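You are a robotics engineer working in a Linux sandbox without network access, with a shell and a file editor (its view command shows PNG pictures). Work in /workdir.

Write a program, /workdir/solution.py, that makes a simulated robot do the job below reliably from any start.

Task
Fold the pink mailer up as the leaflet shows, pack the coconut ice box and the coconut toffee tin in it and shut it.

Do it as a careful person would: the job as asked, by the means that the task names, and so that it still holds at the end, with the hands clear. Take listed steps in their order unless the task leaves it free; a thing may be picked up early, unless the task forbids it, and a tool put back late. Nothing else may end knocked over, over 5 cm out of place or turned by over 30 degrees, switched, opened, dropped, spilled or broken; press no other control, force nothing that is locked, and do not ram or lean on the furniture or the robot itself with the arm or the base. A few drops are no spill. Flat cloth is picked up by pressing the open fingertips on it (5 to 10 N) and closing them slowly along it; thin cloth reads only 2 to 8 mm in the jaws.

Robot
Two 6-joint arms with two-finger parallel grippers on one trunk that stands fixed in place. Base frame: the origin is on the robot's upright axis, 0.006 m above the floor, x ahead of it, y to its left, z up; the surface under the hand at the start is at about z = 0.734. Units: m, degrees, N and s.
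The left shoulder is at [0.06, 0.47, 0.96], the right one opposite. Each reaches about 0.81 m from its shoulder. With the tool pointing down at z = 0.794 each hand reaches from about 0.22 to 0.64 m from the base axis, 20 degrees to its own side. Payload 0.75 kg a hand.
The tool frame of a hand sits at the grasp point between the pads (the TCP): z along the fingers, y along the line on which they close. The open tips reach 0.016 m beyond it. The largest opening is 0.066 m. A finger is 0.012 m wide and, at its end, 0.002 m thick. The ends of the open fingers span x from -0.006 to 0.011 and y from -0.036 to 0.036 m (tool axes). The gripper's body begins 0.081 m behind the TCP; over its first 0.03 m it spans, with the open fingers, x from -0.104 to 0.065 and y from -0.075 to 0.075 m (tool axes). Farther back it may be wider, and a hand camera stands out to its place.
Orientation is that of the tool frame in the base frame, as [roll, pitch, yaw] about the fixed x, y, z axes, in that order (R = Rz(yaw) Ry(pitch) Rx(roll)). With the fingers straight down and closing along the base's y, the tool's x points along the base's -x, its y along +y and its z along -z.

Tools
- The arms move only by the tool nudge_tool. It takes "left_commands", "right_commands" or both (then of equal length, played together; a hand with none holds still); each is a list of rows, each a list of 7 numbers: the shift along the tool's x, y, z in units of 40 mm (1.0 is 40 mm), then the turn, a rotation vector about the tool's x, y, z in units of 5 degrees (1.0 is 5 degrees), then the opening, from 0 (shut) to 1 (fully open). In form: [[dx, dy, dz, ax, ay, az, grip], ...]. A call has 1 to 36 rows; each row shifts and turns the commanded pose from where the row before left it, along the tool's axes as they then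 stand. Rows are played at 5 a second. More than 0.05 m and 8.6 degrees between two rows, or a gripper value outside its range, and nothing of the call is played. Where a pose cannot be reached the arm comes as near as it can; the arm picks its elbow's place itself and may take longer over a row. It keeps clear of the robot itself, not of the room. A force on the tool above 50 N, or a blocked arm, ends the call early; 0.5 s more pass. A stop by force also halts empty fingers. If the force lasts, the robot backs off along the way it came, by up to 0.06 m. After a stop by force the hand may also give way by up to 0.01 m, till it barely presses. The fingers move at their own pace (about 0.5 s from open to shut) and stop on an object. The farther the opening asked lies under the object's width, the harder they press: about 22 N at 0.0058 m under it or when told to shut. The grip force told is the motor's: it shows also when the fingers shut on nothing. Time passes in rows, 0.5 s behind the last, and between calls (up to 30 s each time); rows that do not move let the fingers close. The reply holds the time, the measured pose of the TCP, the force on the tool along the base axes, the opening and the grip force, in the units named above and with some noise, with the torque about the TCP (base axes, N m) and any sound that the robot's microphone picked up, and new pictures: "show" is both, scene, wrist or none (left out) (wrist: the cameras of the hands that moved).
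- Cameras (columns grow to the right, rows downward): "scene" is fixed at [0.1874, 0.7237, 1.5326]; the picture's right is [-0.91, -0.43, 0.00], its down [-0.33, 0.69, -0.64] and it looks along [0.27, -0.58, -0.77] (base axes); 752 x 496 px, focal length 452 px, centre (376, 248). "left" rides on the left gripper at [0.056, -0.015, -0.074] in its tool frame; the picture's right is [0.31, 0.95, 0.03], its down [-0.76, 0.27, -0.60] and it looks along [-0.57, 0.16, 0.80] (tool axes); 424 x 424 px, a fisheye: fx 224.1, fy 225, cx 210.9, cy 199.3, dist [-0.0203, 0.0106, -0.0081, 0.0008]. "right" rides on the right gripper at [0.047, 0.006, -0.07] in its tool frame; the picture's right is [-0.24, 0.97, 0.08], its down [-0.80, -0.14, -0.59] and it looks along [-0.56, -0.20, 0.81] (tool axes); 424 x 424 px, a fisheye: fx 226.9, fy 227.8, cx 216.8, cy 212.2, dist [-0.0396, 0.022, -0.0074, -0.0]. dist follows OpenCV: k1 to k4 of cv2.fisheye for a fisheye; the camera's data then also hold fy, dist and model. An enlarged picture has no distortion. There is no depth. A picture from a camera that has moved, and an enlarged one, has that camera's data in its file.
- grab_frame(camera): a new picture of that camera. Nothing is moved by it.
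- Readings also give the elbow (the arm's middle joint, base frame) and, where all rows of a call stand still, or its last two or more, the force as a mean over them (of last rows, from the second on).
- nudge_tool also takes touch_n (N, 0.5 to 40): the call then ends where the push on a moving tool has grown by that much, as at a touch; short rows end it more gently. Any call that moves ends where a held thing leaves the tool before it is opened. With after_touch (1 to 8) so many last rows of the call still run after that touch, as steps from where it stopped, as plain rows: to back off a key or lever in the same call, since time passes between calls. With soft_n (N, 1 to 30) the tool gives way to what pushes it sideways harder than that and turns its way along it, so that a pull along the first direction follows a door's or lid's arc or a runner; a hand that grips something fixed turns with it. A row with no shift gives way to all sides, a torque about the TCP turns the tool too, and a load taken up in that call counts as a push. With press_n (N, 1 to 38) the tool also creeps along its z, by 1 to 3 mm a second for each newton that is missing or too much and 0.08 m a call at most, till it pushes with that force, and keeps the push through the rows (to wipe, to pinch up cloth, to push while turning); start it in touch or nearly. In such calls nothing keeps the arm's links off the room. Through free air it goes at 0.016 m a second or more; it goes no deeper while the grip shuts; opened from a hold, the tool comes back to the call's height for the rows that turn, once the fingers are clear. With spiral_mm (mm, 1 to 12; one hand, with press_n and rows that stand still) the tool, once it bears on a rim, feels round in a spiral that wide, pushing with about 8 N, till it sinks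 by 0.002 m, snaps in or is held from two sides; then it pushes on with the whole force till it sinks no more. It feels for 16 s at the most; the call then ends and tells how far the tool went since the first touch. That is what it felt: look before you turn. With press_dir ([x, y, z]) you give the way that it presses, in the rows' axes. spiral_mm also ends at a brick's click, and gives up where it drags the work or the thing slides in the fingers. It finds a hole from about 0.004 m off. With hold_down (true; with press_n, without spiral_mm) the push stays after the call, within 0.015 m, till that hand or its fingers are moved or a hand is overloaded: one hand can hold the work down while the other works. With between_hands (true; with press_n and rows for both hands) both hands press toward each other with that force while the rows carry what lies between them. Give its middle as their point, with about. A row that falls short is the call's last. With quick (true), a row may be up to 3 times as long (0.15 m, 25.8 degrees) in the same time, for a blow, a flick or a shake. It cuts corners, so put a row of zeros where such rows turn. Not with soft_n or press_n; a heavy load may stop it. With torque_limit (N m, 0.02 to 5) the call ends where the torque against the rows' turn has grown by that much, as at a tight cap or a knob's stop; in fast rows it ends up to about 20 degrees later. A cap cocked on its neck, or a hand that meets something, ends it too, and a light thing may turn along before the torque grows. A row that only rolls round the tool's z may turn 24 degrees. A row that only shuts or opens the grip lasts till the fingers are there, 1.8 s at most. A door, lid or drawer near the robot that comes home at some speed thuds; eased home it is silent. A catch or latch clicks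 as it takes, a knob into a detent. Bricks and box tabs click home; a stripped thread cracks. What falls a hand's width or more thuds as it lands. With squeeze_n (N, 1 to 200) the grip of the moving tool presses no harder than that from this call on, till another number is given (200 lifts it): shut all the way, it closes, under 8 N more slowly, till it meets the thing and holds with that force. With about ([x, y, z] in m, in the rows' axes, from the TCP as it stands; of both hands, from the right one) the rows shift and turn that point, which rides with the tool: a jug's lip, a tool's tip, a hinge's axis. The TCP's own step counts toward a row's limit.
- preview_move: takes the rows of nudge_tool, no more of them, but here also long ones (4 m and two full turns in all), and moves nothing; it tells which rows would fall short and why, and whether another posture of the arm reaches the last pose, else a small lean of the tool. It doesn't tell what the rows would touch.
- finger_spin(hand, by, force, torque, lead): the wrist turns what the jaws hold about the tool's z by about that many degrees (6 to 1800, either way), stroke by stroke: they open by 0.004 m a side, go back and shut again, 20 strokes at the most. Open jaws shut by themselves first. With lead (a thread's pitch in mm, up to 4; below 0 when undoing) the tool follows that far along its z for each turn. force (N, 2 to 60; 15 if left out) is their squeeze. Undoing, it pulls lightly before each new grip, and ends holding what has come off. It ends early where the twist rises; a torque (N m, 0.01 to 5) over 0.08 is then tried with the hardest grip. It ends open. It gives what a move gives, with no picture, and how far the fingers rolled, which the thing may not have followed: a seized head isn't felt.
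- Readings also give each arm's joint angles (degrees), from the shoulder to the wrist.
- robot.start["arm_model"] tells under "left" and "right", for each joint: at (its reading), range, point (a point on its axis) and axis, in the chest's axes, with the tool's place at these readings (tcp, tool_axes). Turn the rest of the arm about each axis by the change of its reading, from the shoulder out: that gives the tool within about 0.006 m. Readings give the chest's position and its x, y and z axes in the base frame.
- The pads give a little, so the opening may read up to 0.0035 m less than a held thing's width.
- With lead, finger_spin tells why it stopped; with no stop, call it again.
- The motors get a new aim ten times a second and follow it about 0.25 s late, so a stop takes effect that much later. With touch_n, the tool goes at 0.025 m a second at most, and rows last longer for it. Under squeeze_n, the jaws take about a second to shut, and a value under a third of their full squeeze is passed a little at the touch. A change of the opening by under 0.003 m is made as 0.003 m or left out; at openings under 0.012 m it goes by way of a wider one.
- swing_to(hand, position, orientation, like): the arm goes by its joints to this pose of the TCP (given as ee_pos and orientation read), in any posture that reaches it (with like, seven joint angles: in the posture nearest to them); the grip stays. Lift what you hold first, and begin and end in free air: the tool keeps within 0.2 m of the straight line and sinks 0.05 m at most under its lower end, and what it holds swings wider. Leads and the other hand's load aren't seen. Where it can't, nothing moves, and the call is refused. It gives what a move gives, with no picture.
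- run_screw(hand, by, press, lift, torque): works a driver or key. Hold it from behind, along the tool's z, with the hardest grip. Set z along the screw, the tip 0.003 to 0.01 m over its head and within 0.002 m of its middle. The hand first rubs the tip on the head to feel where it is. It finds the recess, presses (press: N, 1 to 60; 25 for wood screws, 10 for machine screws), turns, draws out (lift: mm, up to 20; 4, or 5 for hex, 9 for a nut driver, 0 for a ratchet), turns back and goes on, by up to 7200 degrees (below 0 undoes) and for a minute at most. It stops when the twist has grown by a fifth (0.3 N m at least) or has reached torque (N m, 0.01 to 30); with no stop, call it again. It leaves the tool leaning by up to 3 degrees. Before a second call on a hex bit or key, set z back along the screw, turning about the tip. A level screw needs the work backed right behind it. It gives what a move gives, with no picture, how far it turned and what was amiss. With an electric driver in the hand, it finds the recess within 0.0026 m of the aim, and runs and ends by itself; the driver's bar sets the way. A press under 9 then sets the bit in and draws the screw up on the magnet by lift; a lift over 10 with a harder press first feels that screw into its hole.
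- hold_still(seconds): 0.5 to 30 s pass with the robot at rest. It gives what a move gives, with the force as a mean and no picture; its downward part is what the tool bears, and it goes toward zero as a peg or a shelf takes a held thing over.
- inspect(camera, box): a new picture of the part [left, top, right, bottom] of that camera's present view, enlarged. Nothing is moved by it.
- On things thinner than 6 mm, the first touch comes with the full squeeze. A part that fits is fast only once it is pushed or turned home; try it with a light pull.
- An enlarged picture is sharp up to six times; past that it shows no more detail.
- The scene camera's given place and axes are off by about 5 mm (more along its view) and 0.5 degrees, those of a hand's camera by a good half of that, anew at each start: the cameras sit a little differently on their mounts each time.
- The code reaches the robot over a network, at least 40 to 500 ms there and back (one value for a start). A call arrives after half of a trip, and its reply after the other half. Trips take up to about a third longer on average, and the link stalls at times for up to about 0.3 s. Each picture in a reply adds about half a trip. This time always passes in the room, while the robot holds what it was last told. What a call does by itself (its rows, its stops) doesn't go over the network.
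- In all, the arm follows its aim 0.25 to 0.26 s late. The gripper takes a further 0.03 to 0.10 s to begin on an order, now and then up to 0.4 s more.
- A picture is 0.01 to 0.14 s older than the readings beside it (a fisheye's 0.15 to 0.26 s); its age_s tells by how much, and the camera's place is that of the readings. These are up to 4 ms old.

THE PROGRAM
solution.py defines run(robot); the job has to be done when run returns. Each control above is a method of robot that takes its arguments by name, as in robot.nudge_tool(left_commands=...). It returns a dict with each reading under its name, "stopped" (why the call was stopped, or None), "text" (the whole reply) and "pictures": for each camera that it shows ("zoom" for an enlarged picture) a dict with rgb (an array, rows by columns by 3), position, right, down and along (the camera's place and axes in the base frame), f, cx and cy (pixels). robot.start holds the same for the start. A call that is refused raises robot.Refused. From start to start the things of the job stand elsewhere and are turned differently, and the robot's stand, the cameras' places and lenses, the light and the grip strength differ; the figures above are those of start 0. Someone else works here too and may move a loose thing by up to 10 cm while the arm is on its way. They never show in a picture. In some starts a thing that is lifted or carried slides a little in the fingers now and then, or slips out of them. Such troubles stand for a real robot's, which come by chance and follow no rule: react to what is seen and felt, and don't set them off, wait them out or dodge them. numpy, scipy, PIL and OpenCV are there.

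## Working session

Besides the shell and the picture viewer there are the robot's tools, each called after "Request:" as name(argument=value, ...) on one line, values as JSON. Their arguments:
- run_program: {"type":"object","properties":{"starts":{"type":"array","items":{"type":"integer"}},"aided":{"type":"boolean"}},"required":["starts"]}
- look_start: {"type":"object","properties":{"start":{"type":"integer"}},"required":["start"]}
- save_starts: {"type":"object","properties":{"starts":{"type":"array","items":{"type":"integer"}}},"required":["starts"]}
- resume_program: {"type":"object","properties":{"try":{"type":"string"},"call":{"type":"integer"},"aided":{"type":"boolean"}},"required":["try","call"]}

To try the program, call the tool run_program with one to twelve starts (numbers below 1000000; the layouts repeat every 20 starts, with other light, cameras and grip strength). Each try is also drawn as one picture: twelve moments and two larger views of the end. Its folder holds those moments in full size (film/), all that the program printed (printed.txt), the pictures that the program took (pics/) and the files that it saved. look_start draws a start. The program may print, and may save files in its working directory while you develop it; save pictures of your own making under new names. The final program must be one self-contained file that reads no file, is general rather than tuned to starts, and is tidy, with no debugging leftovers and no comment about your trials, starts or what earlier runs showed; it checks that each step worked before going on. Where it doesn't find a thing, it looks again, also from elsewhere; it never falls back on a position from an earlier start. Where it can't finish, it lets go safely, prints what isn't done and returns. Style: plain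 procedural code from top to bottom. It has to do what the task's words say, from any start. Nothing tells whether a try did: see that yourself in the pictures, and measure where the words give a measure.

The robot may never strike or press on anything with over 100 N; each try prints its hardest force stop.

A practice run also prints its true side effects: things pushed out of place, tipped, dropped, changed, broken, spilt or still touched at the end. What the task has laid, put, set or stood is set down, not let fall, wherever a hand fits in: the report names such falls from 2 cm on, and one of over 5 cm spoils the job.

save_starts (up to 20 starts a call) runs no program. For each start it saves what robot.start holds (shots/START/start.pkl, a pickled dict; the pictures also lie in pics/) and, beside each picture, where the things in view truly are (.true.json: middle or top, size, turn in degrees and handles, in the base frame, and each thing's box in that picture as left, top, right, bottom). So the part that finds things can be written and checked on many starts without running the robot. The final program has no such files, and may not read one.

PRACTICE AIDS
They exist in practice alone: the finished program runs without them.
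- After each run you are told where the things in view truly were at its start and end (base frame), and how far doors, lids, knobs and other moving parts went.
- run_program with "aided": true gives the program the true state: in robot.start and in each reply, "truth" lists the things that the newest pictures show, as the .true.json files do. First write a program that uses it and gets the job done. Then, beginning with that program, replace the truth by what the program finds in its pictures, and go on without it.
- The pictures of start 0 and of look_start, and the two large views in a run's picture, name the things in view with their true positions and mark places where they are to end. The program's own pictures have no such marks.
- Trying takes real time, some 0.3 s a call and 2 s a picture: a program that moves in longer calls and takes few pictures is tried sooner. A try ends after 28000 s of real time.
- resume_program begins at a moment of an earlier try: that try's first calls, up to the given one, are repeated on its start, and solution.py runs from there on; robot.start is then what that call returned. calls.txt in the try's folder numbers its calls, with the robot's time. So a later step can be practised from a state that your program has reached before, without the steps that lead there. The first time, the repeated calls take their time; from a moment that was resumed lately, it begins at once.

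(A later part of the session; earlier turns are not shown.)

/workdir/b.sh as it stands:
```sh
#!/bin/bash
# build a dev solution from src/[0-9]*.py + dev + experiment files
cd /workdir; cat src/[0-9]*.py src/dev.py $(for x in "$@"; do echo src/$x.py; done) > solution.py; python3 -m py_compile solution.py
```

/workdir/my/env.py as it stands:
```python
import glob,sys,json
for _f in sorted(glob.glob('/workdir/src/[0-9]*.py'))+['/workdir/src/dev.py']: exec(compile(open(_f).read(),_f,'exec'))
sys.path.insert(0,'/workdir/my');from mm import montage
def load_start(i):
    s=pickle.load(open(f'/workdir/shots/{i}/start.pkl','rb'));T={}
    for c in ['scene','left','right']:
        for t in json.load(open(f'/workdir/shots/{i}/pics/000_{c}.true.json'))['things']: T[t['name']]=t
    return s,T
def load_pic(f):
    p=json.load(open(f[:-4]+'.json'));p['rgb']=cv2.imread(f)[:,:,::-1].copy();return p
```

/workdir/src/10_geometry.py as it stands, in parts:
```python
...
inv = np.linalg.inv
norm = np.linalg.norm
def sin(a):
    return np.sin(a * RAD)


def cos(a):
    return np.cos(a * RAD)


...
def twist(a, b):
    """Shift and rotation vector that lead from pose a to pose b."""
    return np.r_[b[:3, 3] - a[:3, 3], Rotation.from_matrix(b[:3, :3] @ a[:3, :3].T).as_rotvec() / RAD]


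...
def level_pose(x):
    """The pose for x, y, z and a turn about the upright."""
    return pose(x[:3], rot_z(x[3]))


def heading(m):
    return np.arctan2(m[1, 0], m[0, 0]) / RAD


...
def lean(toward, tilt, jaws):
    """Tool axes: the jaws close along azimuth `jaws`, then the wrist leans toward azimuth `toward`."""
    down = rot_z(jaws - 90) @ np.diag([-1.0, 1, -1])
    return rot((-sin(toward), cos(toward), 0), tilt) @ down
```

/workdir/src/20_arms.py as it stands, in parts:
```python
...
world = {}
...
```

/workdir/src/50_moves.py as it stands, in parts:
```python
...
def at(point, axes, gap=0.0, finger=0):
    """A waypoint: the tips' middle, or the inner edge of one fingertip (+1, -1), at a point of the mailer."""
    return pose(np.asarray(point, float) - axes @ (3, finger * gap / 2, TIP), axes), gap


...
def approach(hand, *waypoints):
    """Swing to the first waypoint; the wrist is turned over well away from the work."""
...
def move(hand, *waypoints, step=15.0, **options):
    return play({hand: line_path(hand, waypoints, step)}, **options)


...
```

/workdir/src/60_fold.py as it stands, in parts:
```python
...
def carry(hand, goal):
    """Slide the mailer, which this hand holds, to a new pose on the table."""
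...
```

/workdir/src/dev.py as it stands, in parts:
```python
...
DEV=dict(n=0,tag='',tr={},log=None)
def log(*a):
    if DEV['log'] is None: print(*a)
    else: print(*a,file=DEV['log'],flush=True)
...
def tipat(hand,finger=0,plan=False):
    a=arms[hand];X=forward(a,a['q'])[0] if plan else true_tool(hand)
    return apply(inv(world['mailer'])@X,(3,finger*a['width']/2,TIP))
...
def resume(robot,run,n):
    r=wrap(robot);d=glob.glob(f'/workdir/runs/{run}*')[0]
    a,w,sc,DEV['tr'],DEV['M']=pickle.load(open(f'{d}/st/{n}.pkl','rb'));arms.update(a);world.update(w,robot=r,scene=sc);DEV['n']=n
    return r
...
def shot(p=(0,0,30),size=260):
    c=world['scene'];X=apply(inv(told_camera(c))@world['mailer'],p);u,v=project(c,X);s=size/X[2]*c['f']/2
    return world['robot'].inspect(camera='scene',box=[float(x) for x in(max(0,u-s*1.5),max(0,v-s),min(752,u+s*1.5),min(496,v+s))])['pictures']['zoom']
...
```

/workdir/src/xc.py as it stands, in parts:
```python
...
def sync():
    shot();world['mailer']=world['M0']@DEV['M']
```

View /workdir/my/a.png

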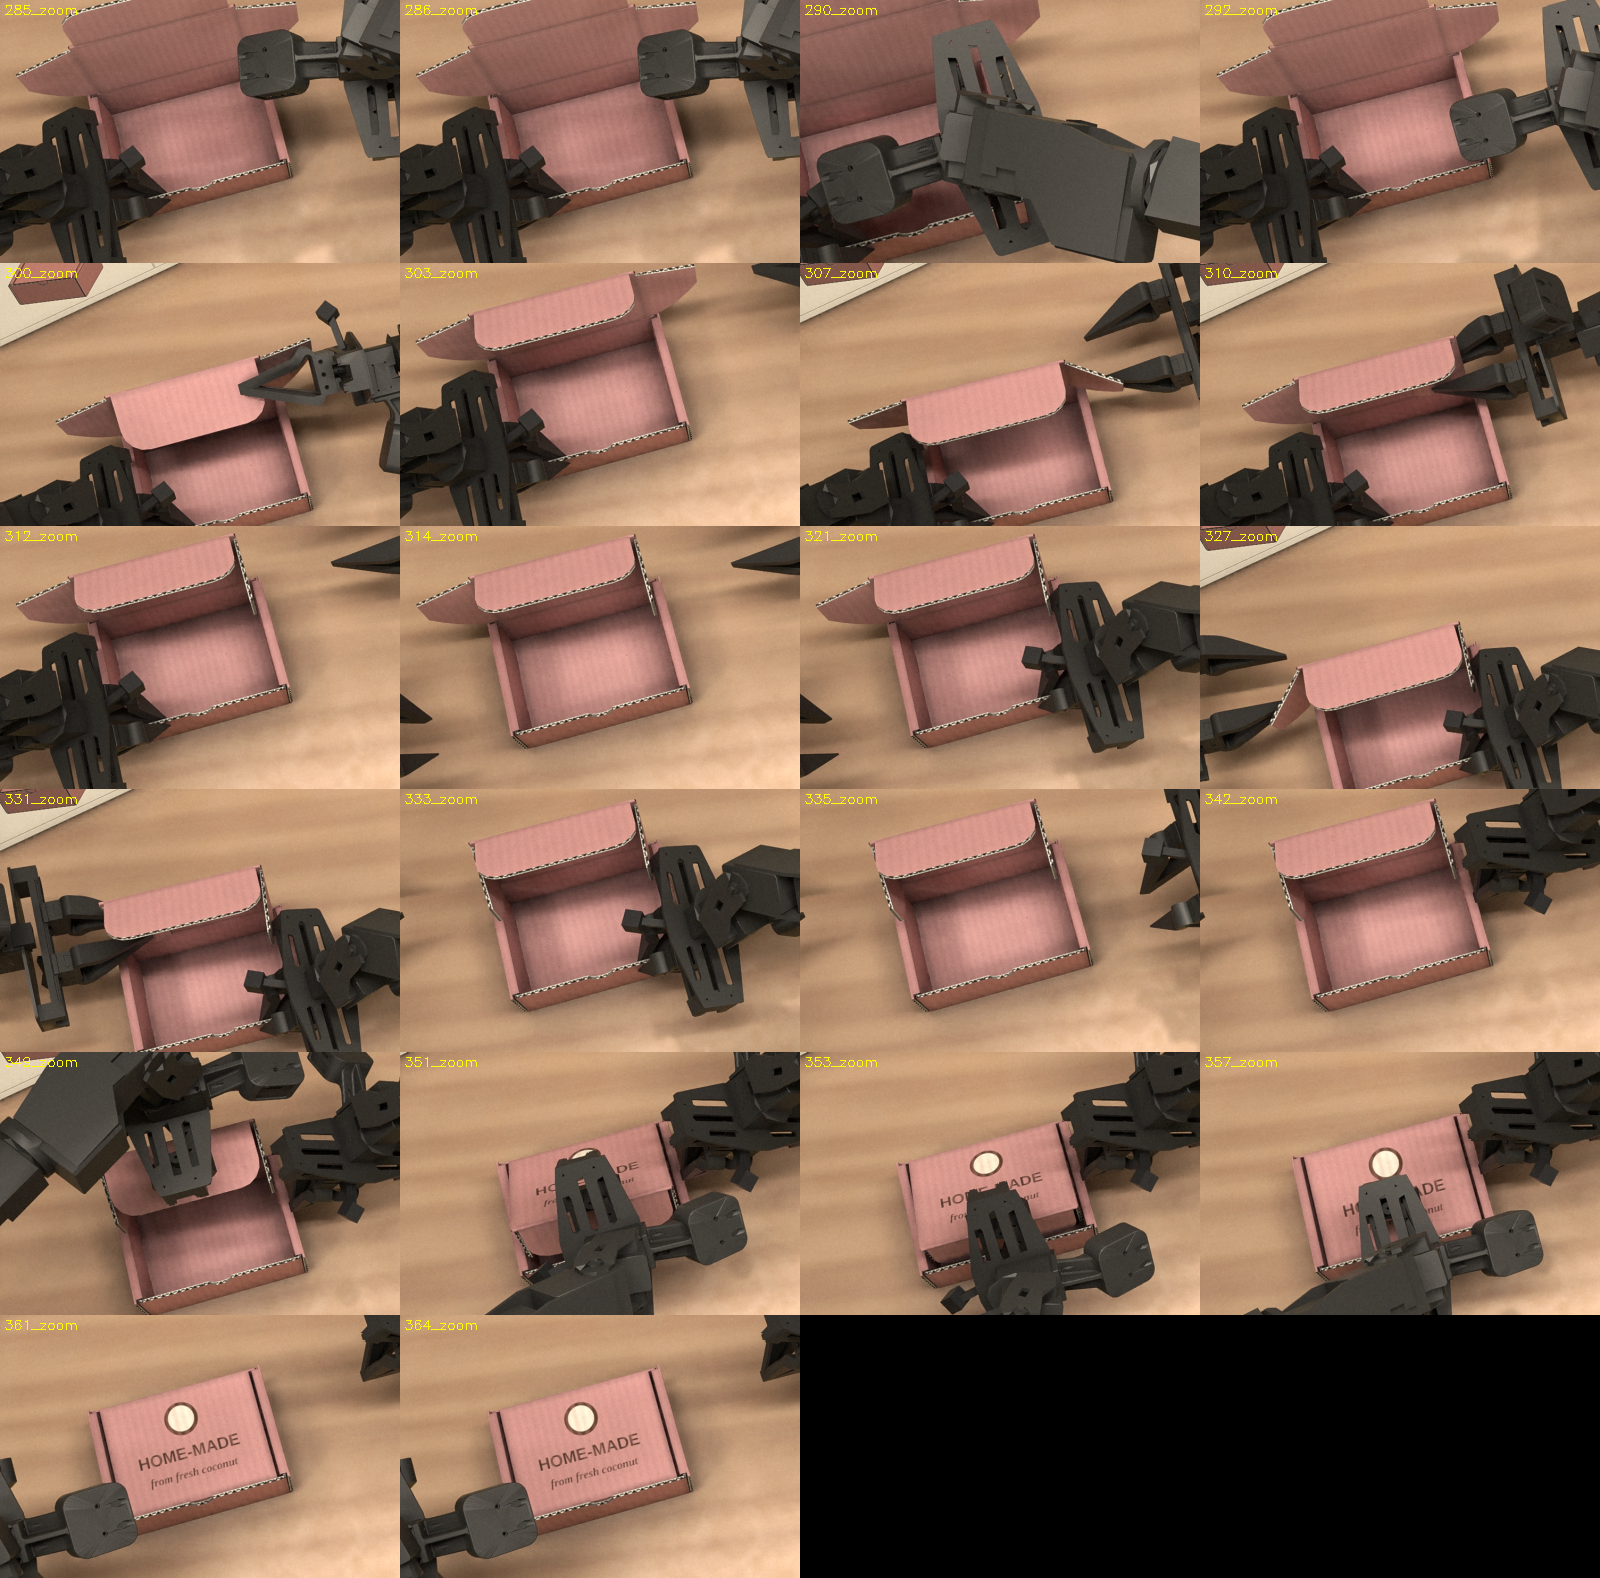

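```bash
cd /workdir
cut -c1-210 runs/019_start3/log.txt | head -40; echo; cut -c1-210 runs/019_start8/log.txt | head -30; cat my/top.py; ls my
```

```text
      T 3 ([0.318, 0.143, 0.738], 20.0, 0) 
[-0.08, 0.13, -0.15, 0.76, 0.2, -0.02] [-0.5 -2.6  1.7 -0.1 -0.1  0. ] [0.01, -0.01, 0.05, -0.07, 0.06, 0.06] [0.19, 0.56, 0.34, 0.19, 0.25, 0.23]
[0.35, 0.12, 0.18, -1.83, 0.45, 1.05] [-0.7  1.3  6.  -0.2 -0.1  0.5] [-0.06, -0.45, 0.08, 0.13, -0.18, -0.18] [0.17, -0.47, 0.16, 0.19, 0.56, 0.06]
[316.5 141.  736.1] 19.65766478596243 0.798017640723686
35 78s  r [  -0. -142.   21.] err [ 4.8 -0.1 13.4] F [-5 -3  2] w55.8 [  45   46   81   53   45 -100] 
36 79s  r [   0. -142.    0.] err [ 4.2  0.9 13.7] F [-4 -3  2] w55.8 [  45   49   81   55   43 -103] 
38 83s  l [ 82.  106.6  20.5] err [-0.1  0.2 -0.1] F [-1  2  3] w66.0 [ 28  20 128  26  23  23] 
39 90s  l [82.  49.6 56.5] err [-0.2  0.9 -0. ] F [-3  4  1] w66.0 [ 34  20 117  16  32  40] 
      T 40 ([0.319, 0.138, 0.738], 20.0, 0) 
41 93s  l [ 82.  182.1 102. ] err [-0.5  1.  -0.5] F [ 2 -2 -3] w66.0 [ 17  -1 136  19  37  20] 
46 103s  l [86.  96.7 21.4] err [-0.2 -0.1 -1.3] F [-3  2  2] w0.0 [  10   35  117 -120  -56  151] 
48 114s  l [34.6 99.6 27.6] err [-0.2  0.1 -0.4] F [ 1 -1  1] w0.0 [ 31  22 153 -28 -41 -80] 
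51 131s  l [ 56.5 106.   31. ] err [ 0.5  0.4 -0.6] F [-1  0  4] w0.0 [  7  37 146 -64 -66   0] 
52 133s  r [   0. -182.   96.] err [-0.3 -0.  -3.4] F [ 5  3 -2] w55.8 [ 41  37  85  49  52 -98] 
53 135s  l [ 56.5 210.   91. ] err [ 2.9  0.6 -2.9] F [ 3 -1 -5] w29.8 [-21  19 154 -97 -63  12] 

      T 3 ([0.352, 0.136, 0.734], -31.0, 0) 
[-1.15, -0.19, -0.34, 4.7, 0.57, 2.81] [ 3.9  1.2 -0.3  0.3 -0.2 -1.9] [-0.04, 0.02, 0.03, 0.14, 0.09, -0.11] [0.14, 0.26, 0.22, 0.15, 0.26, 0.24]
[0.11, 0.05, 0.07, -0.6, -0.18, 3.16] [-1.   0.5  0.4 -0.8 -0.4  1.3] [0.01, -0.17, 0.35, -0.07, -0.1, 0.03] [0.15, 0.4, 0.07, 0.1, 0.04, 0.24]
[352.3 134.2 732.3] -31.133141395998972 5.0142568243441215
35 79s  r [  -0. -142.   21.] err [ 3.  -1.2  0.5] F [ 2 -3  5] w55.1 [  67   36  108 -104    6  109] 
36 80s  r [   3.3 -142.7   20.7] err [0. 0. 0.] F [ 1 -4  4] w55.1 [  67   36  108 -103    6  108] ["right hand out of reach, approached as far as the arm can: row 2 (row 2: the arm would meet the robot's body;
38 84s  l [ 82.  106.6  20.5] err [2.8 0.6 3.4] F [1 0 1] w66.0 [ 29  46  76  12  59 -15] 
39 92s  l [82.  49.6 56.5] err [-1.   0.3 -2.4] F [-1  1 -4] w66.0 [36 43 76 12 62 -8] 
      T 40 ([0.351, 0.136, 0.734], -31.0, 0) 
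41 94s  l [ 82.  182.1 102. ] err [-2.5 -0.1 -1.4] F [-3 -1 -3] w66.0 [ 21  40  72  11  72 -20] 
46 107s  l [78.1 76.6 35.4] err [-2.4  1.  -2.4] F [ 4 -1  0] w0.0 [  34   65   40 -174  -99  163] 
48 118s  l [34.6 99.6 27.6] err [ 0.9  1.4 -0.2] F [ 5  1 -3] w0.0 [  17   41  102 -125  -56  -41] 
51 135s  l [ 56.5 106.   31. ] err [-0.9 -0.7  1.8] F [-6 -2  2] w0.0 [  14   58   75 -126  -85   41] 
52 136s  r [   3.4 -142.6   20.3] err [0. 0. 0.] F [ 2 -3  5] w55.1 [  67   36  108 -103    6  108] ["right hand out of reach, approached as far as the arm can: row 1 (row 1: the arm would meet the robot's body
53 138s  l [ 56.5 210.   91. ] err [-1.8  0.1 -1.8] F [-2 -1 -3] w29.9 [   3   58   62 -133  -99   48] 
exec(open('/workdir/my/env.py').read())
ims=[]
for i in range(20):
    s,T=load_start(i);c=s['pictures']['scene'];z=T['pink mailer']['centre'][2]*1000
    xs=np.arange(800,100,-2.5);ys=np.arange(550,-550,-2.8)
    P=np.stack([*np.meshgrid(xs,ys,indexing='ij'),np.full((len(xs),len(ys)),z)],-1)
    im=sample(c['rgb'],project(c,apply(inv(told_camera(c)),P)))[:,:,::-1].copy()
    im=np.clip(im*1.25,0,255).astype(np.uint8)
    px=lambda x,y:(int((550-y)/2.8),int((800-x)/2.5))
    for x in (200,400,600): cv2.line(im,px(x,550),px(x,-550),(255,255,255),1)
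    for y in (-200,0,200): cv2.line(im,px(100,y),px(800,y),(255,255,255),1)
    t=T.get('black sweets tray')
    if t:
        if i==0: print(t)
        R=rot_z(t['yaw'])[:2,:2];q=np.array([[1,1],[1,-1],[-1,-1],[-1,1]])*np.array(t['size'][:2])*500@R.T+1000*np.array(t['centre'][:2])
        cv2.polylines(im,[np.array([px(*p) for p in q])],True,(0,255,0),1)
    cv2.putText(im,str(i),(5,20),0,.7,(0,255,255),2);ims.append(im)
cv2.imwrite('my/a.png',np.vstack([np.hstack(ims[k:k+4]) for k in range(0,20,4)]))
a.png
b.png
c.png
cal.py
clear.py
e1.py
e2.py
env.py
id.py
k.py
kin.py
lib0.py
m0.png
m12.png
m16.png
m4.png
m8.png
mm.py
model.py
mont.py
pnp.pkl
pnp.py
rect.py
t.py
top.py
```

```bash
cd /workdir && python3 my/top.py; sed -n 1,40p runs/019_start3/calls.txt | cut -c1-220
```

```text
{'name': 'black sweets tray', 'centre': [0.527, -0.142, 0.74], 'size': [0.145, 0.192, 0.012], 'yaw': 179.0, 'tilt': 0, 'foot_top_z': [0.733, 0.746], 'box': [164, 170, 263, 251]}
1 1.6 s swing_to
2 3.4 s swing_to
3 3.5 s grab_frame
4 6.8 s nudge_tool
5 7.0 s grab_frame
6 10.1 s nudge_tool
7 10.3 s grab_frame
8 14.9 s nudge_tool
9 15.1 s grab_frame
10 19.8 s nudge_tool
11 19.9 s grab_frame
12 23.5 s nudge_tool
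13 23.7 s grab_frame
14 29.9 s nudge_tool
15 30.0 s grab_frame
16 34.8 s nudge_tool
17 34.9 s grab_frame
18 37.9 s nudge_tool
19 42.7 s nudge_tool
20 42.9 s grab_frame
21 46.1 s nudge_tool
22 46.2 s grab_frame
23 50.6 s nudge_tool
24 50.7 s grab_frame
25 56.3 s nudge_tool
26 56.5 s grab_frame
27 59.0 s nudge_tool
28 59.2 s grab_frame
29 65.1 s nudge_tool
30 65.3 s grab_frame
31 68.8 s nudge_tool
32 69.0 s grab_frame
33 73.3 s nudge_tool
34 76.2 s swing_to
35 77.7 s nudge_tool
36 79.3 s nudge_tool
37 81.1 s swing_to
38 82.7 s nudge_tool
39 90.0 s nudge_tool
40 90.1 s inspect
```

View /workdir/my/a.png

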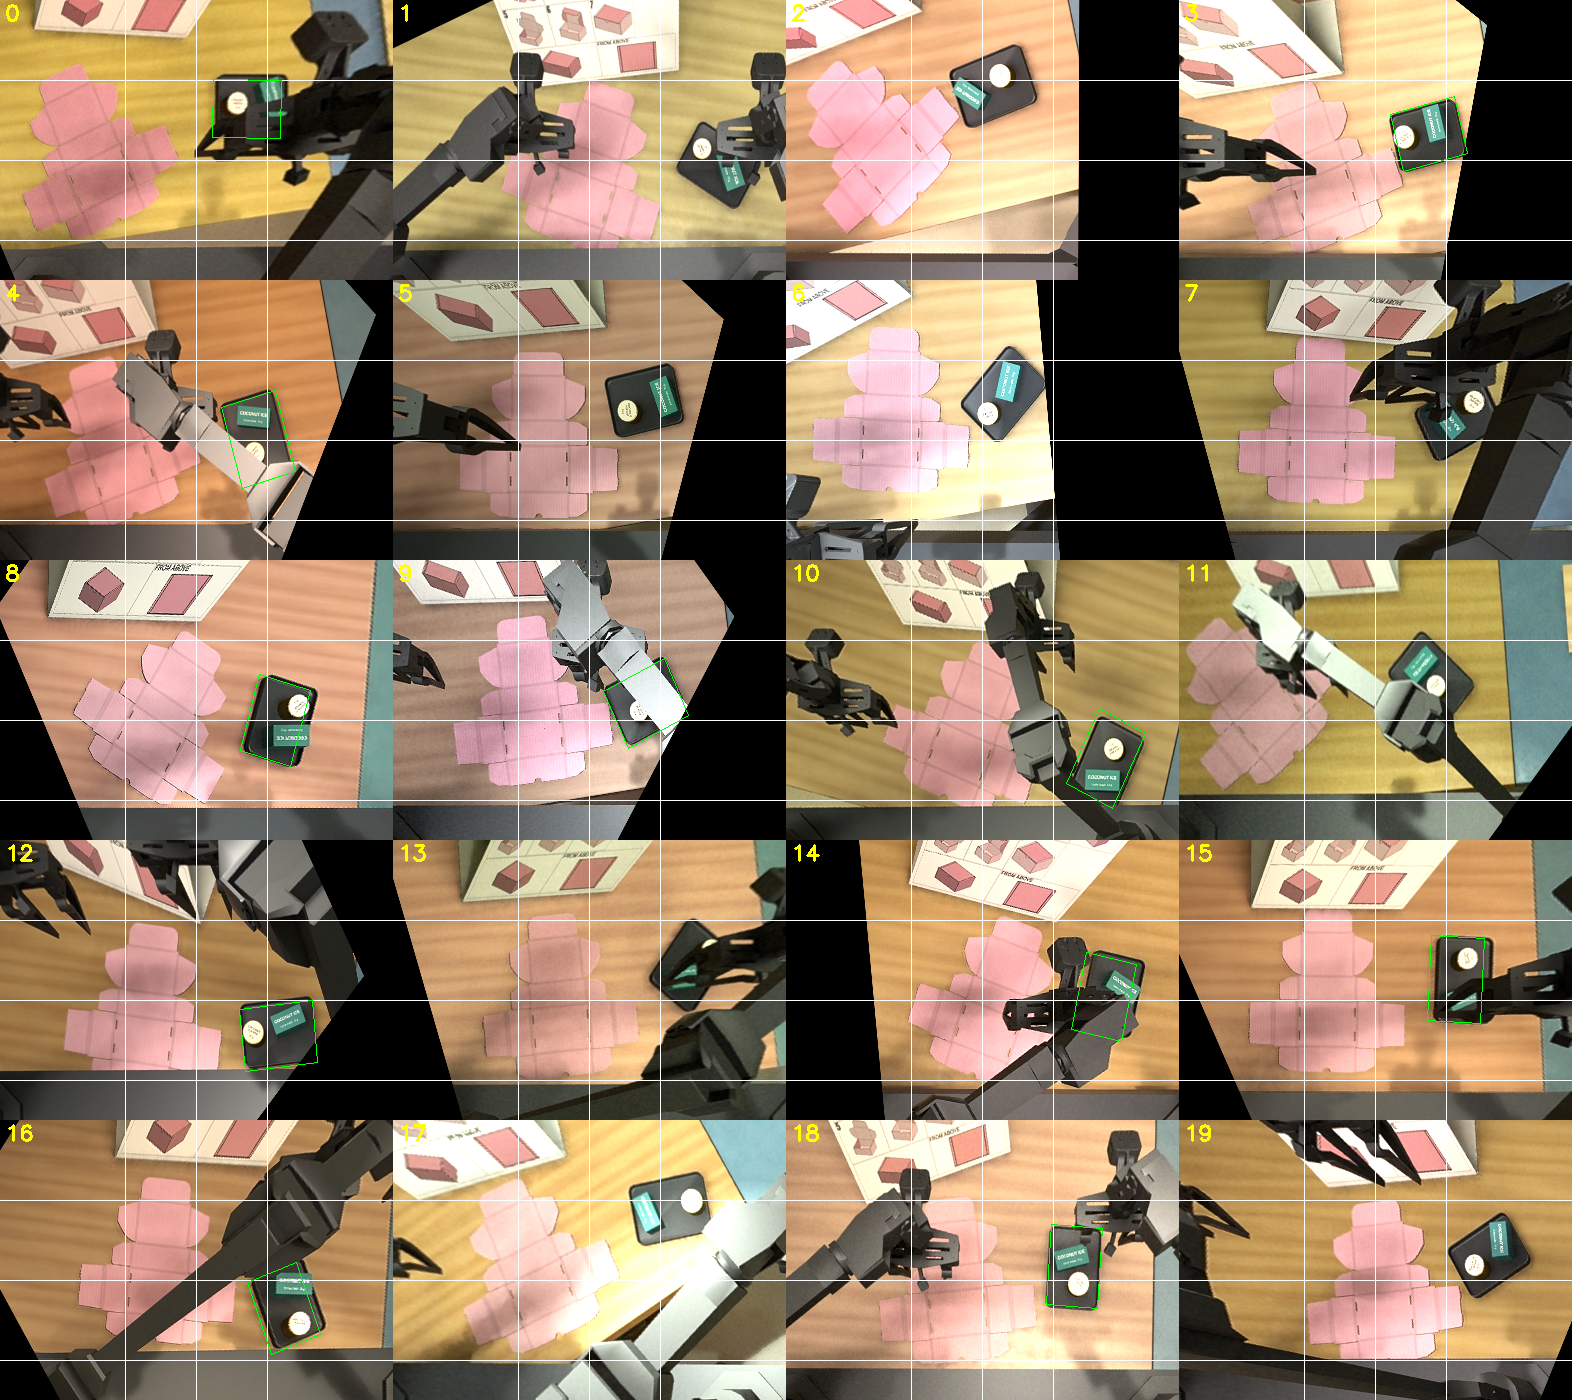

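```bash
cd /workdir && cat > src/x3.py <<'E'
def main(robot):
    robot=resume(robot,'011',75);DEV['strict']=0
    shot();world['M0']=world['mailer']@inv(DEV['M'])
    for tilt,dv,d in ((35,0,(0,60,-12)),(35,2,(0,-40,12)),(20,-2,(10,40,12)),(0,0,(-10,-40,-12))):
        log('== tilt',tilt,dv)
        G=lambda gap,v=0,z=0: at((0,77.35-3*cos(tilt)+dv+v,1.5+3*sin(tilt)+z),lean(90,tilt,180),gap)
        approach('left',G(58,20,60),G(58))
        move('left',G(58,0,12));move('left',G(58,0,-2),step=3)
        move('left',G(58,4,-2),step=1.5);move('left',G(58,-4,-2),step=1.5);move('left',G(58,0,-2),step=1.5)
        move('left',G(46,0,-2),G(40,0,-2),G(33,0,-2),G(33,0,-2))
        shot((0,77,0),90)
        move('left',G(33,0,1.5),step=2)
        goal=level_pose(np.r_[world['mailer'][:3,3]+(d[0],d[1],0),heading(world['mailer'])+d[2]])
        carry('left',goal);shot((0,77,0),200);log('miss',twist(goal,world['M0']@DEV['M']))
        move('left',G(50,0,1.5),G(50,0,1.5),G(50,10,40));sync()
E
./b.sh xc x3
```

```text
(no output)
```

Request:
resume_program(try="011_start18", call=75, aided=true)

```text
start 18: the program ran to its end; ended at 231 s after 56 calls; force stops 0; side effects: none; picture: runs/031_start18/film.png
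truly, at the start (base frame, m): pink mailer middle [0.323, 0.063, 0.733], turned -85.0 degrees; coconut ice box middle [0.456, -0.249, 0.745], turned -77.0 degrees; pink mailer inside top [0.327, 0.063, 0.734], turned -85.0 degrees; coconut toffee tin middle [0.392, -0.268, 0.745], turned -129.0 degrees; black sweets tray middle [0.434, -0.258, 0.737], turned -94.0 degrees; pink mailer back wall middle [0.411, 0.071, 0.733], turned to -0.0 degrees (shut 90.0, open 0.0); pink mailer left outer wall middle [0.312, 0.177, 0.733], turned to -0.0 degrees (shut 90.0, open 0.0); pink mailer left back ear middle [0.399, 0.175, 0.733], turned to 0.0 degrees (shut 90.0, open 0.0); pink mailer front wall middle [0.236, 0.054, 0.733], turned to 0.0 degrees (shut 90.0, open 0.0); pink mailer left wall top middle [0.309, 0.212, 0.733], turned to 0.0 degrees (shut 90.0, open 0.0); pink mailer left front ear middle [0.227, 0.159, 0.733], turned to -0.0 degrees (shut 90.0, open 0.0); pink mailer left inner wall middle [0.306, 0.246, 0.733], turned to 0.0 degrees (shut 90.0, open 0.0); pink mailer right inner wall middle [0.34, -0.121, 0.733], turned to 0.0 degrees (shut 90.0, open 0.0); pink mailer right outer wall middle [0.334, -0.052, 0.733], turned to -0.0 degrees (shut 90.0, open 0.0); pink mailer right back ear middle [0.419, -0.034, 0.733], turned to 0.0 degrees (shut 90.0, open 0.0); pink mailer lid middle [0.497, 0.079, 0.733], turned to -0.0 degrees (shut 90.0, open 0.0)
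truly, at the end (base frame, m): pink mailer middle [0.322, 0.124, 0.733], turned -97.0 degrees; coconut ice box middle [0.456, -0.249, 0.745], turned -77.0 degrees; pink mailer inside top [0.326, 0.124, 0.734], turned -97.0 degrees; coconut toffee tin middle [0.392, -0.268, 0.745], turned -129.0 degrees; pink mailer left outer wall middle [0.337, 0.239, 0.733], turned to 0.0 degrees (shut 90.0, open 0.0); pink mailer back wall middle [0.41, 0.113, 0.733], turned to -0.0 degrees (shut 90.0, open 0.0); pink mailer left back ear middle [0.422, 0.217, 0.733], turned to 0.0 degrees (shut 90.0, open 0.0); pink mailer left wall top middle [0.342, 0.273, 0.733], turned to 0.1 degrees (shut 90.0, open 0.0); pink mailer front wall middle [0.235, 0.136, 0.733], turned to 0.0 degrees (shut 90.0, open 0.0); pink mailer left front ear middle [0.25, 0.24, 0.733], turned to 0.0 degrees (shut 90.0, open 0.0); pink mailer left inner wall middle [0.346, 0.307, 0.733], turned to 0.0 degrees (shut 90.0, open 0.0); pink mailer right outer wall middle [0.307, 0.01, 0.733], turned to 0.0 degrees (shut 90.0, open 0.0); pink mailer right back ear middle [0.395, 0.009, 0.733], turned to 0.2 degrees (shut 90.0, open 0.0); pink mailer lid middle [0.495, 0.102, 0.733], turned to 0.0 degrees (shut 90.0, open 0.0); pink mailer left lid wing middle [0.508, 0.196, 0.733], turned to 0.0 degrees (shut 90.0, open 0.0); pink mailer right front ear middle [0.223, 0.032, 0.733], turned to 0.1 degrees (shut 90.0, open 0.0)
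truly, parts that move: pink mailer back wall turns from 90 (shut) to 0 (open) degrees: -0 at the start, -0 to -0 on the way, -0 at the end; pink mailer left outer wall turns from 90 (shut) to 0 (open) degrees: -0 at the start, -0 to -0 on the way, 0 at the end; pink mailer left back ear turns from 90 (shut) to 0 (open) degrees: 0 at the start, 0 to 0 on the way, 0 at the end; pink mailer front wall turns from 90 (shut) to 0 (open) degrees: 0 at the start, 0 to 0 on the way, 0 at the end; pink mailer left wall top turns from 90 (shut) to 0 (open) degrees: 0 at the start, 0 to 0.1 on the way, 0.1 at the end; pink mailer left front ear turns from 90 (shut) to 0 (open) degrees: -0 at the start, -0 to -0 on the way, 0 at the end; pink mailer left inner wall turns from 90 (shut) to 0 (open) degrees: 0 at the start, 0 to 0 on the way, 0 at the end; pink mailer right inner wall turns from 90 (shut) to 0 (open) degrees: 0 at the start, 0 to 0 on the way, -0 at the end
```

```bash
cd /workdir && W=150 ./L && ./M 4 400
```

```text
/workdir/runs/031_start18
      T 76 ([0.323, 0.062, 0.733], 5.0, 0) 
== tilt 35 0
78 160s  l [ 0.  74.9 15.2] err [ 0.2 -0.5 -1.3] F [-2  2  3] w58.0 [ 42  29 126  92  24  50]
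79 161s  l [ 0.  74.9  1.2] err [ 0.2 -2.3  2.7] F [-2  0  5] w58.0 [ 42  31 126  97  25  45]
80 163s  l [ 0.  78.9  1.2] err [ 0.  -3.7  3.2] F [ 1 -5 -2] w58.0 [ 41  31 126  98  25  43]
81 165s  l [-0.  70.9  1.2] err [0.5 3.2 2.7] F [-6 17 18] w58.8 [ 42  31 126  97  24  44]
82 166s  l [ 0.  74.9  1.2] err [ 1.  -1.3  3. ] F [ 2 -3 -2] w58.0 [ 42  31 126  98  25  44]
83 168s  l [ 0.  74.9  1.2] err [ 0.7 -1.1  3. ] F [ 2 -3 -1] w34.7 [ 42  31 126  98  25  43]
      T 84 ([0.324, 0.064, 0.733], 5.0, 0) 
85 169s  l [-0.  74.9  4.7] err [-1.   1.2 -0.1] F [ 1 -2 -2] w34.7 [ 42  31 126  97  24  44]
86 171s  l [ 20.9 133.    4.7] err [-1.4 -0.6 -1.5] F [-2  2  3] w34.7 [ 29  31 125  73  33  45]
      T 87 ([0.322, 0.124, 0.733], -7.0, 0) 
miss [-1.2  2.   0.   0.   0.   0. ]
88 174s  l [-0.  84.9 43.2] err [-0.8 -0.6 -1.4] F [ 4 -1 -4] w49.8 [ 27  24 127  65  36  54]
      T 89 ([0.322, 0.125, 0.733], -7.0, 0) 
== tilt 35 2
91 177s  l [ 0.  76.9 15.2] err [-0.4  2.  -0.7] F [-3  2  3] w58.8 [ 28  29 127  71  35  47]
92 178s  l [ 0.  76.9  1.2] err [ 0.8 -0.5  3.9] F [-8  4 14] w59.1 [ 28  31 126  74  34  44]
93 180s  l [ 0.  80.9  1.2] err [ 0.5 -3.5  4. ] F [ 1 -3  0] w58.5 [ 28  31 126  73  35  44]
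94 182s  l [-0.  72.9  1.2] err [3.1 0.7 3.6] F [-4  5 10] w58.5 [ 28  31 126  74  34  44]
95 183s  l [ 0.  76.9  1.2] err [ 1.  -3.3  3.4] F [ 3 -4 -3] w58.8 [ 28  31 126  74  34  44]
96 185s  l [ 0.  76.9  1.2] err [-0.4 -2.7  3.1] F [ 3 -3  0] w34.7 [ 28  31 126  74  34  44]
   ! 98 ['stopped in row 2 (left hand): the held thing left the tool; the commanded pose is now the measured one']
99 188s  l [-0.  76.9  4.7] err [-1.1 -0.4  0.7] F [ 3 -2 -4] w32.5 [ 28  31 126  73  34  45]
100 190s  l [-11.2  35.5   4.7] err [1.  0.3 1.2] F [ 3 -2 -4] w32.8 [ 38  29 129  96  26  42]
      T 101 ([0.322, 0.123, 0.733], -7.0, 0) 
miss [  0.  38.   0.   0.   0. -12.]
102 192s  l [-0.  86.9 43.2] err [-0.3 -0.6 -2.8] F [ 3 -3 -4] w49.8 [ 37  22 132  85  26  53]
== tilt 20 -2
105 196s  l [ 0.  72.5 14.5] err [ 0.4 -1.8  0.5] F [-3  2  2] w58.8 [ 37  26 122  38  27  87]
106 198s  l [ 0.  72.5  0.5] err [-1.  -1.9  2.7] F [-10   7  15] w59.6 [ 37  28 121  41  27  83]
107 199s  l [ 0.  76.5  0.5] err [ 1.2 -3.3  2.4] F [ 4 -3 -2] w58.5 [ 37  28 122  41  26  83]
108 201s  l [-0.  68.5  0.5] err [2.2 4.2 2.3] F [-9 13 17] w59.4 [ 37  28 121  40  26  84]
109 202s  l [ 0.  72.5  0.5] err [ 2.1 -0.4  2.5] F [ 4 -2 -2] w58.5 [ 37  28 121  41  26  83]
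110 204s  l [ 0.  72.5  0.5] err [1.5 0.5 2.2] F [-1  0  1] w34.7 [ 37  28 122  41  26  83]
      T 111 ([0.324, 0.123, 0.733], -8.0, 0) 
112 206s  l [-0.  72.5  4. ] err [ 0.8  1.2 -0.9] F [ 4 -2 -2] w34.7 [ 37  28 122  40  26  84]
   ! 113 ['stopped in row 3 (left hand): the held thing left the tool; the commanded pose is now the measured one']
115 210s  l [ -9.9 111.9   4. ] err [ 0.6 -2.8  0.1] F [ 3 -4 -2] w32.8 [ 33  24 130  50  20  82]
      T 116 ([0.323, 0.125, 0.733], -7.0, 0) 
miss [ -9. -38.   0.   0.   0. -12.]
117 212s  l [-0.  82.5 42.5] err [ 0.7 -0.7 -0.7] F [ 1 -3 -3] w49.8 [ 31  17 132  39  25  92]
      T 118 ([0.322, 0.125, 0.733], -7.0, 0) 
== tilt 0 0
120 216s  l [-0.  74.4 13.5] err [ 0.   0.6 -0.7] F [-3  2  2] w58.8 [ 46  28 113  -2  38 131]
121 218s  l [ 0.  74.3 -0.5] err [-0.1  0.2  2.9] F [-6  6 12] w59.1 [ 46  30 113  -3  37 131]
122 219s  l [ 0.  78.3 -0.5] err [-0.2 -3.5  3. ] F [ 2 -5  1] w58.8 [ 46  30 113  -2  36 131]
123 221s  l [-0.  70.4 -0.5] err [0.3 4.1 2.9] F [-9  8 14] w59.4 [ 46  30 112  -3  37 132]
124 222s  l [ 0.  74.3 -0.5] err [0.2 0.3 2.8] F [ 0 -1  5] w59.4 [ 46  30 112  -3  37 132]
125 224s  l [ 0.  74.3 -0.5] err [ 2.3 -0.5  2.8] F [ 2 -2 -1] w32.8 [ 46  30 113  -3  36 131]
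      T 126 ([0.323, 0.125, 0.733], -7.0, 0) 
127 226s  l [-0.  74.4  3. ] err [ 0.9  0.9 -0.8] F [ 3 -2 -3] w32.8 [ 46  30 113  -3  36 131]
128 228s  l [10.3 31.8  3. ] err [ 0.4  2.6 -0.6] F [-2  4  3] w32.8 [ 50  34 104  -3  41 123]
      T 129 ([0.323, 0.124, 0.733], -7.0, 0) 
miss [11. 39.  0.  0.  0. 12.]
130 230s  l [-0.  84.4 41.5] err [ 1.6 -0.1  0.1] F [ 4 -3 -3] w49.8 [ 49  29 104  -3  47 122]
      T 131 ([0.322, 0.124, 0.733], -7.0, 0) 
```

```bash
cd /workdir && cat > src/x3.py <<'E'
def main(robot):
    robot=resume(robot,'011',75);DEV['strict']=0
    shot();world['M0']=world['mailer']@inv(DEV['M']);s=1
    for tilt,dv,g,up in ((35,0,29,0),(35,2,29,0),(35,-2,29,0),(35,0,29,2),(42,0,29,0),(42,2,29,1),(42,-2,29,1),(35,4,29,0),(35,-4,29,0),(28,0,29,0)):
        log('== tilt',tilt,dv,g,up);d=np.array((0,110,-10))*s
        G=lambda gap,v=0,z=0: at((0,77.35-3*cos(tilt)+dv+v,1.5+3*sin(tilt)+z),lean(90,tilt,180),gap)
        DEV['quiet']=1
        approach('left',G(58,20,60),G(58))
        move('left',G(58,0,12));move('left',G(58,0,-1),step=3);DEV['quiet']=0
        move('left',G(52,0,-1),G(46,0,-1),G(40,0,-1),G(g,0,-1),G(g,0,-1))
        z=tipat('left')-(0,77.35-3*cos(tilt)+dv,1.5+3*sin(tilt))
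        move('left',G(g,z[1],z[2]+up),step=2)
        goal=level_pose(np.r_[world['mailer'][:3,3]+(d[0],d[1],0),heading(world['mailer'])+d[2]])
        carry('left',goal);shot((0,77,0),200);m=twist(goal,world['M0']@DEV['M']);log('miss',m);DEV['quiet']=1
        if norm(m)<50: s=-s
        move('left',G(50,0,1.5),G(50,0,1.5),G(50,10,40));sync()
E
./b.sh xc x3
```

```text
(no output)
```

Request:
resume_program(try="011_start18", call=75, aided=true)

```text
start 18: the program ran to its end; ended at 296 s after 100 calls; force stops 9, the hardest at 86 N; side effects: gift is still touched; picture: runs/032_start18/film.png
truly, at the start (base frame, m): pink mailer middle [0.323, 0.063, 0.733], turned -85.0 degrees; coconut ice box middle [0.456, -0.249, 0.745], turned -77.0 degrees; pink mailer inside top [0.327, 0.063, 0.734], turned -85.0 degrees; coconut toffee tin middle [0.392, -0.268, 0.745], turned -129.0 degrees; black sweets tray middle [0.434, -0.258, 0.737], turned -94.0 degrees; pink mailer back wall middle [0.411, 0.071, 0.733], turned to -0.0 degrees (shut 90.0, open 0.0); pink mailer left outer wall middle [0.312, 0.177, 0.733], turned to -0.0 degrees (shut 90.0, open 0.0); pink mailer left back ear middle [0.399, 0.175, 0.733], turned to 0.0 degrees (shut 90.0, open 0.0); pink mailer front wall middle [0.236, 0.054, 0.733], turned to 0.0 degrees (shut 90.0, open 0.0); pink mailer left wall top middle [0.309, 0.212, 0.733], turned to 0.0 degrees (shut 90.0, open 0.0); pink mailer left front ear middle [0.227, 0.159, 0.733], turned to -0.0 degrees (shut 90.0, open 0.0); pink mailer left inner wall middle [0.306, 0.246, 0.733], turned to 0.0 degrees (shut 90.0, open 0.0); pink mailer right inner wall middle [0.34, -0.121, 0.733], turned to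 0.0 degrees (shut 90.0, open 0.0); pink mailer right outer wall middle [0.334, -0.052, 0.733], turned to -0.0 degrees (shut 90.0, open 0.0); pink mailer right back ear middle [0.419, -0.034, 0.733], turned to 0.0 degrees (shut 90.0, open 0.0); pink mailer lid middle [0.497, 0.079, 0.733], turned to -0.0 degrees (shut 90.0, open 0.0)
truly, at the end (base frame, m): pink mailer middle [0.332, 0.106, 0.733], turned -85.0 degrees; coconut ice box middle [0.456, -0.249, 0.745], turned -77.0 degrees; pink mailer inside top [0.336, 0.106, 0.734], turned -85.0 degrees; coconut toffee tin middle [0.392, -0.268, 0.745], turned -129.0 degrees; pink mailer left outer wall middle [0.321, 0.22, 0.733], turned to 0.1 degrees (shut 90.0, open 0.0); pink mailer left wall top middle [0.318, 0.255, 0.733], turned to -0.0 degrees (shut 90.0, open 0.0); pink mailer left back ear middle [0.409, 0.219, 0.733], turned to 0.2 degrees (shut 90.0, open 0.0); pink mailer left front ear middle [0.236, 0.202, 0.733], turned to 0.2 degrees (shut 90.0, open 0.0); pink mailer left inner wall middle [0.315, 0.289, 0.733], turned to -0.0 degrees (shut 90.0, open 0.0); pink mailer back wall middle [0.42, 0.114, 0.733], turned to -0.0 degrees (shut 90.0, open 0.0); pink mailer front wall middle [0.245, 0.098, 0.733], turned to 0.3 degrees (shut 90.0, open 0.0); pink mailer left lid wing middle [0.497, 0.217, 0.733], turned to 0.2 degrees (shut 90.0, open 0.0); pink mailer lid middle [0.506, 0.122, 0.733], turned to 0.0 degrees (shut 90.0, open 0.0); pink mailer right outer wall middle [0.343, -0.009, 0.733], turned to 0.0 degrees (shut 90.0, open 0.0); pink mailer right back ear middle [0.428, 0.01, 0.733], turned to 0.2 degrees (shut 90.0, open 0.0); pink mailer right front ear middle [0.256, -0.007, 0.733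], turned to 0.1 degrees (shut 90.0, open 0.0)
truly, parts that move: pink mailer back wall turns from 90 (shut) to 0 (open) degrees: -0 at the start, -0.2 to 0.1 on the way, -0 at the end; pink mailer left outer wall turns from 90 (shut) to 0 (open) degrees: -0 at the start, -0 to 0.2 on the way, 0.1 at the end; pink mailer left back ear turns from 90 (shut) to 0 (open) degrees: 0 at the start, 0 to 0.2 on the way, 0.2 at the end; pink mailer front wall turns from 90 (shut) to 0 (open) degrees: 0 at the start, 0 to 0.4 on the way, 0.3 at the end; pink mailer left wall top turns from 90 (shut) to 0 (open) degrees: 0 at the start, 0 to 0 on the way, -0 at the end; pink mailer left front ear turns from 90 (shut) to 0 (open) degrees: -0 at the start, -0 to 0.2 on the way, 0.2 at the end; pink mailer left inner wall turns from 90 (shut) to 0 (open) degrees: 0 at the start, 0 to 0 on the way, -0 at the end; pink mailer right inner wall turns from 90 (shut) to 0 (open) degrees: 0 at the start, 0 to 0 on the way, 0 at the end
```

```bash
cd /workdir && W=100 ./L | grep -v " T "
```

```text
/workdir/runs/032_start18
== tilt 35 0 29 0
80 164s  l [ 0.  74.9  2.2] err [ 0.  -3.1  1.4] F [-2  2  3] w33.9 [ 42  31 125  96  25  46]
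81 165s  l [-0.  71.8  3.6] err [ 0.5 -0.4 -0.1] F [ 0  0 -2] w33.9 [ 42  31 125  95  24  46]
82 169s  l [ 22.3 180.3   3.6] err [-2.1 -0.5 -0.8] F [ 0 -3 -3] w33.9 [ 22  29 131  74  35  38]
miss [-1.3 -2.   0.   0.   0.   0. ]
== tilt 35 2 29 0
89 178s  l [ 0.  76.9  2.2] err [ 0.5 -2.4  2.5] F [-4  1  9] w29.1 [ 21  29 131  74  35  37]
90 179s  l [-0.  74.5  4.7] err [ 1.  -0.4  0.2] F [ 0  2 -1] w28.8 [ 21  29 131  74  35  37]
91 183s  l [ -3.6 -36.2   4.7] err [-0.5 -0.6  2.1] F [-1  2  2] w28.6 [ 42  30 126  96  24  46]
miss [  0. 106.   0.   0.   0. -10.]
== tilt 35 -2 29 0
98 192s  l [ 0.  72.9  2.2] err [-1.   0.3  0.6] F [-4  3  9] w33.9 [ 22  29 131  75  35  38]
99 193s  l [-0.  73.1  2.8] err [-1.   0.1 -0.1] F [-2  1  0] w33.9 [ 22  29 131  75  35  38]
   ! 100 ['stopped in row 5 (left hand): the force on the tool passed its limit at 68 N (the reading
101 195s  l [ 1.  68.5  3.2] err [ 0.1 -0.   0.1] F [ 0  0 -1] w33.9 [ 23  29 131  77  33  37]
miss [  3. 106.   0.   0.   0.  -9.]
   ! 103 ['stopped in row 3 (left hand): the force on the tool passed its limit at 86 N (the reading
104 198s  l [ 24.8 172.3   5. ] err [ 0.2  0.5 -0.1] F [-1  0 -2] w47.0 [ 24  29 131  79  32  38]
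== tilt 35 0 29 2
109 205s  l [ 0.  74.9  2.2] err [-2.3 -2.3  0.4] F [-9  5 14] w34.2 [ 24  29 131  78  34  38]
110 206s  l [-0.  72.6  4.6] err [-1.7  0.1 -1.3] F [-1  1 -3] w34.2 [ 24  29 131  77  34  39]
111 210s  l [ -7.1 -38.4   4.6] err [-0.6  2.  -1. ] F [-3  5  4] w33.9 [ 44  32 124  98  22  47]
miss [1.3 3.  0.  0.  0.  1. ]
== tilt 42 0 29 0
118 220s  l [ 0.  75.1  2.5] err [ 0.3 -2.9  1.9] F [0 2 4] w33.9 [ 42  34 127 116  31  29]
119 221s  l [-0.  72.2  4.4] err [0.4 0.2 0. ] F [-1  3 -2] w33.9 [ 42  33 127 115  30  30]
120 225s  l [ 28.1 180.    4.4] err [-0.3 -1.3 -0.3] F [ 2 -2 -5] w34.2 [ 20  32 132  86  40  27]
miss [ 0.7 -2.   0.   0.   0.   0. ]
== tilt 42 2 29 1
127 234s  l [ 0.  77.1  2.5] err [-1.3 -1.7  3. ] F [-5  0  8] w29.4 [ 19  32 132  86  41  27]
128 235s  l [-0.  75.4  6.5] err [-0.6  0.5 -0.5] F [ 3 -1 -4] w29.1 [ 19  31 132  86  40  27]
129 239s  l [ -9.5 -35.7   6.5] err [-0.5  1.5  0.6] F [-2  2  2] w29.1 [ 42  33 128 115  30  29]
miss [  0. 108.   0.   0.   0. -10.]
== tilt 42 -2 29 1
136 248s  l [ 0.  73.1  2.5] err [-1.4 -0.7  0.7] F [-8  5 13] w34.2 [ 20  32 132  86  40  27]
137 249s  l [-0.  72.4  4.2] err [-1.4  0.2 -1.1] F [ 2  0 -5] w34.2 [ 20  32 132  86  40  27]
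   ! 138 ['stopped in row 8 (left hand): the force on the tool passed its limit at 69 N (the reading
139 252s  l [-2.6 40.5  3.5] err [-0.   0.1 -0. ] F [-1 -1  0] w34.2 [ 27  32 132  97  37  27]
miss [ 2.1 79.   0.   0.   0.  -6. ]
   ! 141 ['stopped in row 3 (left hand): the force on the tool passed its limit at 62 N (the reading
142 255s  l [ 22.7 145.4   4.3] err [ 0.1 -0.   0.1] F [-1  1  0] w44.2 [ 28  32 132 100  36  27]
== tilt 35 4 29 0
147 262s  l [ 0.  78.9  2.2] err [ 0.2 -0.9  2.6] F [-10  16  23] w30.2 [ 30  29 131  89  30  38]
148 263s  l [-0.  78.   4.8] err [0.4 0.7 0.2] F [ 0  1 -3] w28.8 [ 30  29 131  89  29  39]
   ! 149 ['stopped in row 4 (left hand): the force on the tool passed its limit at 68 N (the reading
150 266s  l [ 1.1 77.8  4.9] err [-0.4  0.7  0. ] F [0 2 2] w28.8 [ 31  29 131  90  28  39]
miss [  0. 110.   0.   0.   0. -10.]
   ! 152 ['stopped in row 3 (left hand): the force on the tool passed its limit at 70 N (the reading
153 268s  l [ 41.  183.1   5. ] err [-0.1  0.1 -0. ] F [-1  1  5] w33.9 [ 31  28 131  91  27  39]
== tilt 35 -4 29 0
   ! 158 ['stopped in row 4 (left hand): the force on the tool passed its limit at 50 N (the reading
159 275s  l [-1.1 69.8  5.4] err [-0.1  0.1 -0.1] F [-1  0  0] w33.6 [ 32  29 130  89  29  41]
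160 276s  l [-0.  69.9  5.3] err [-1.   0.5  0.1] F [-1  0 -3] w28.6 [ 32  29 130  89  29  41]
161 280s  l [-18.2 -41.    5.3] err [0.6 1.7 1.3] F [-3  6  8] w28.6 [ 51  33 119 105  16  53]
miss [ -1. 104.   0.   0.   0.  -9.]
== tilt 28 0 29 0
168 289s  l [ 0.  74.7  1.9] err [-1.2 -2.6  1.2] F [-8  8 19] w34.2 [ 36  28 128  75  23  60]
169 290s  l [-0.  72.1  3.1] err [-1.1 -0.1  0.1] F [-2  1  0] w34.2 [ 36  28 128  74  22  60]
   ! 170 ['stopped in row 5 (left hand): the force on the tool passed its limit at 69 N (the reading
171 293s  l [-0.1 63.3  3.1] err [ 0.1 -0.   0.1] F [-1 -1  2] w33.9 [ 38  28 127  74  20  64]
miss [  3. 102.   0.   0.   0.  -9.]
   ! 173 ['stopped in row 3 (left hand): the force on the tool passed its limit at 74 N (the reading
174 295s  l [ 39.7 167.4   3.9] err [-0.3  0.8 -0.3] F [-1  0  0] w44.2 [ 39  28 127  72  19  68]
```

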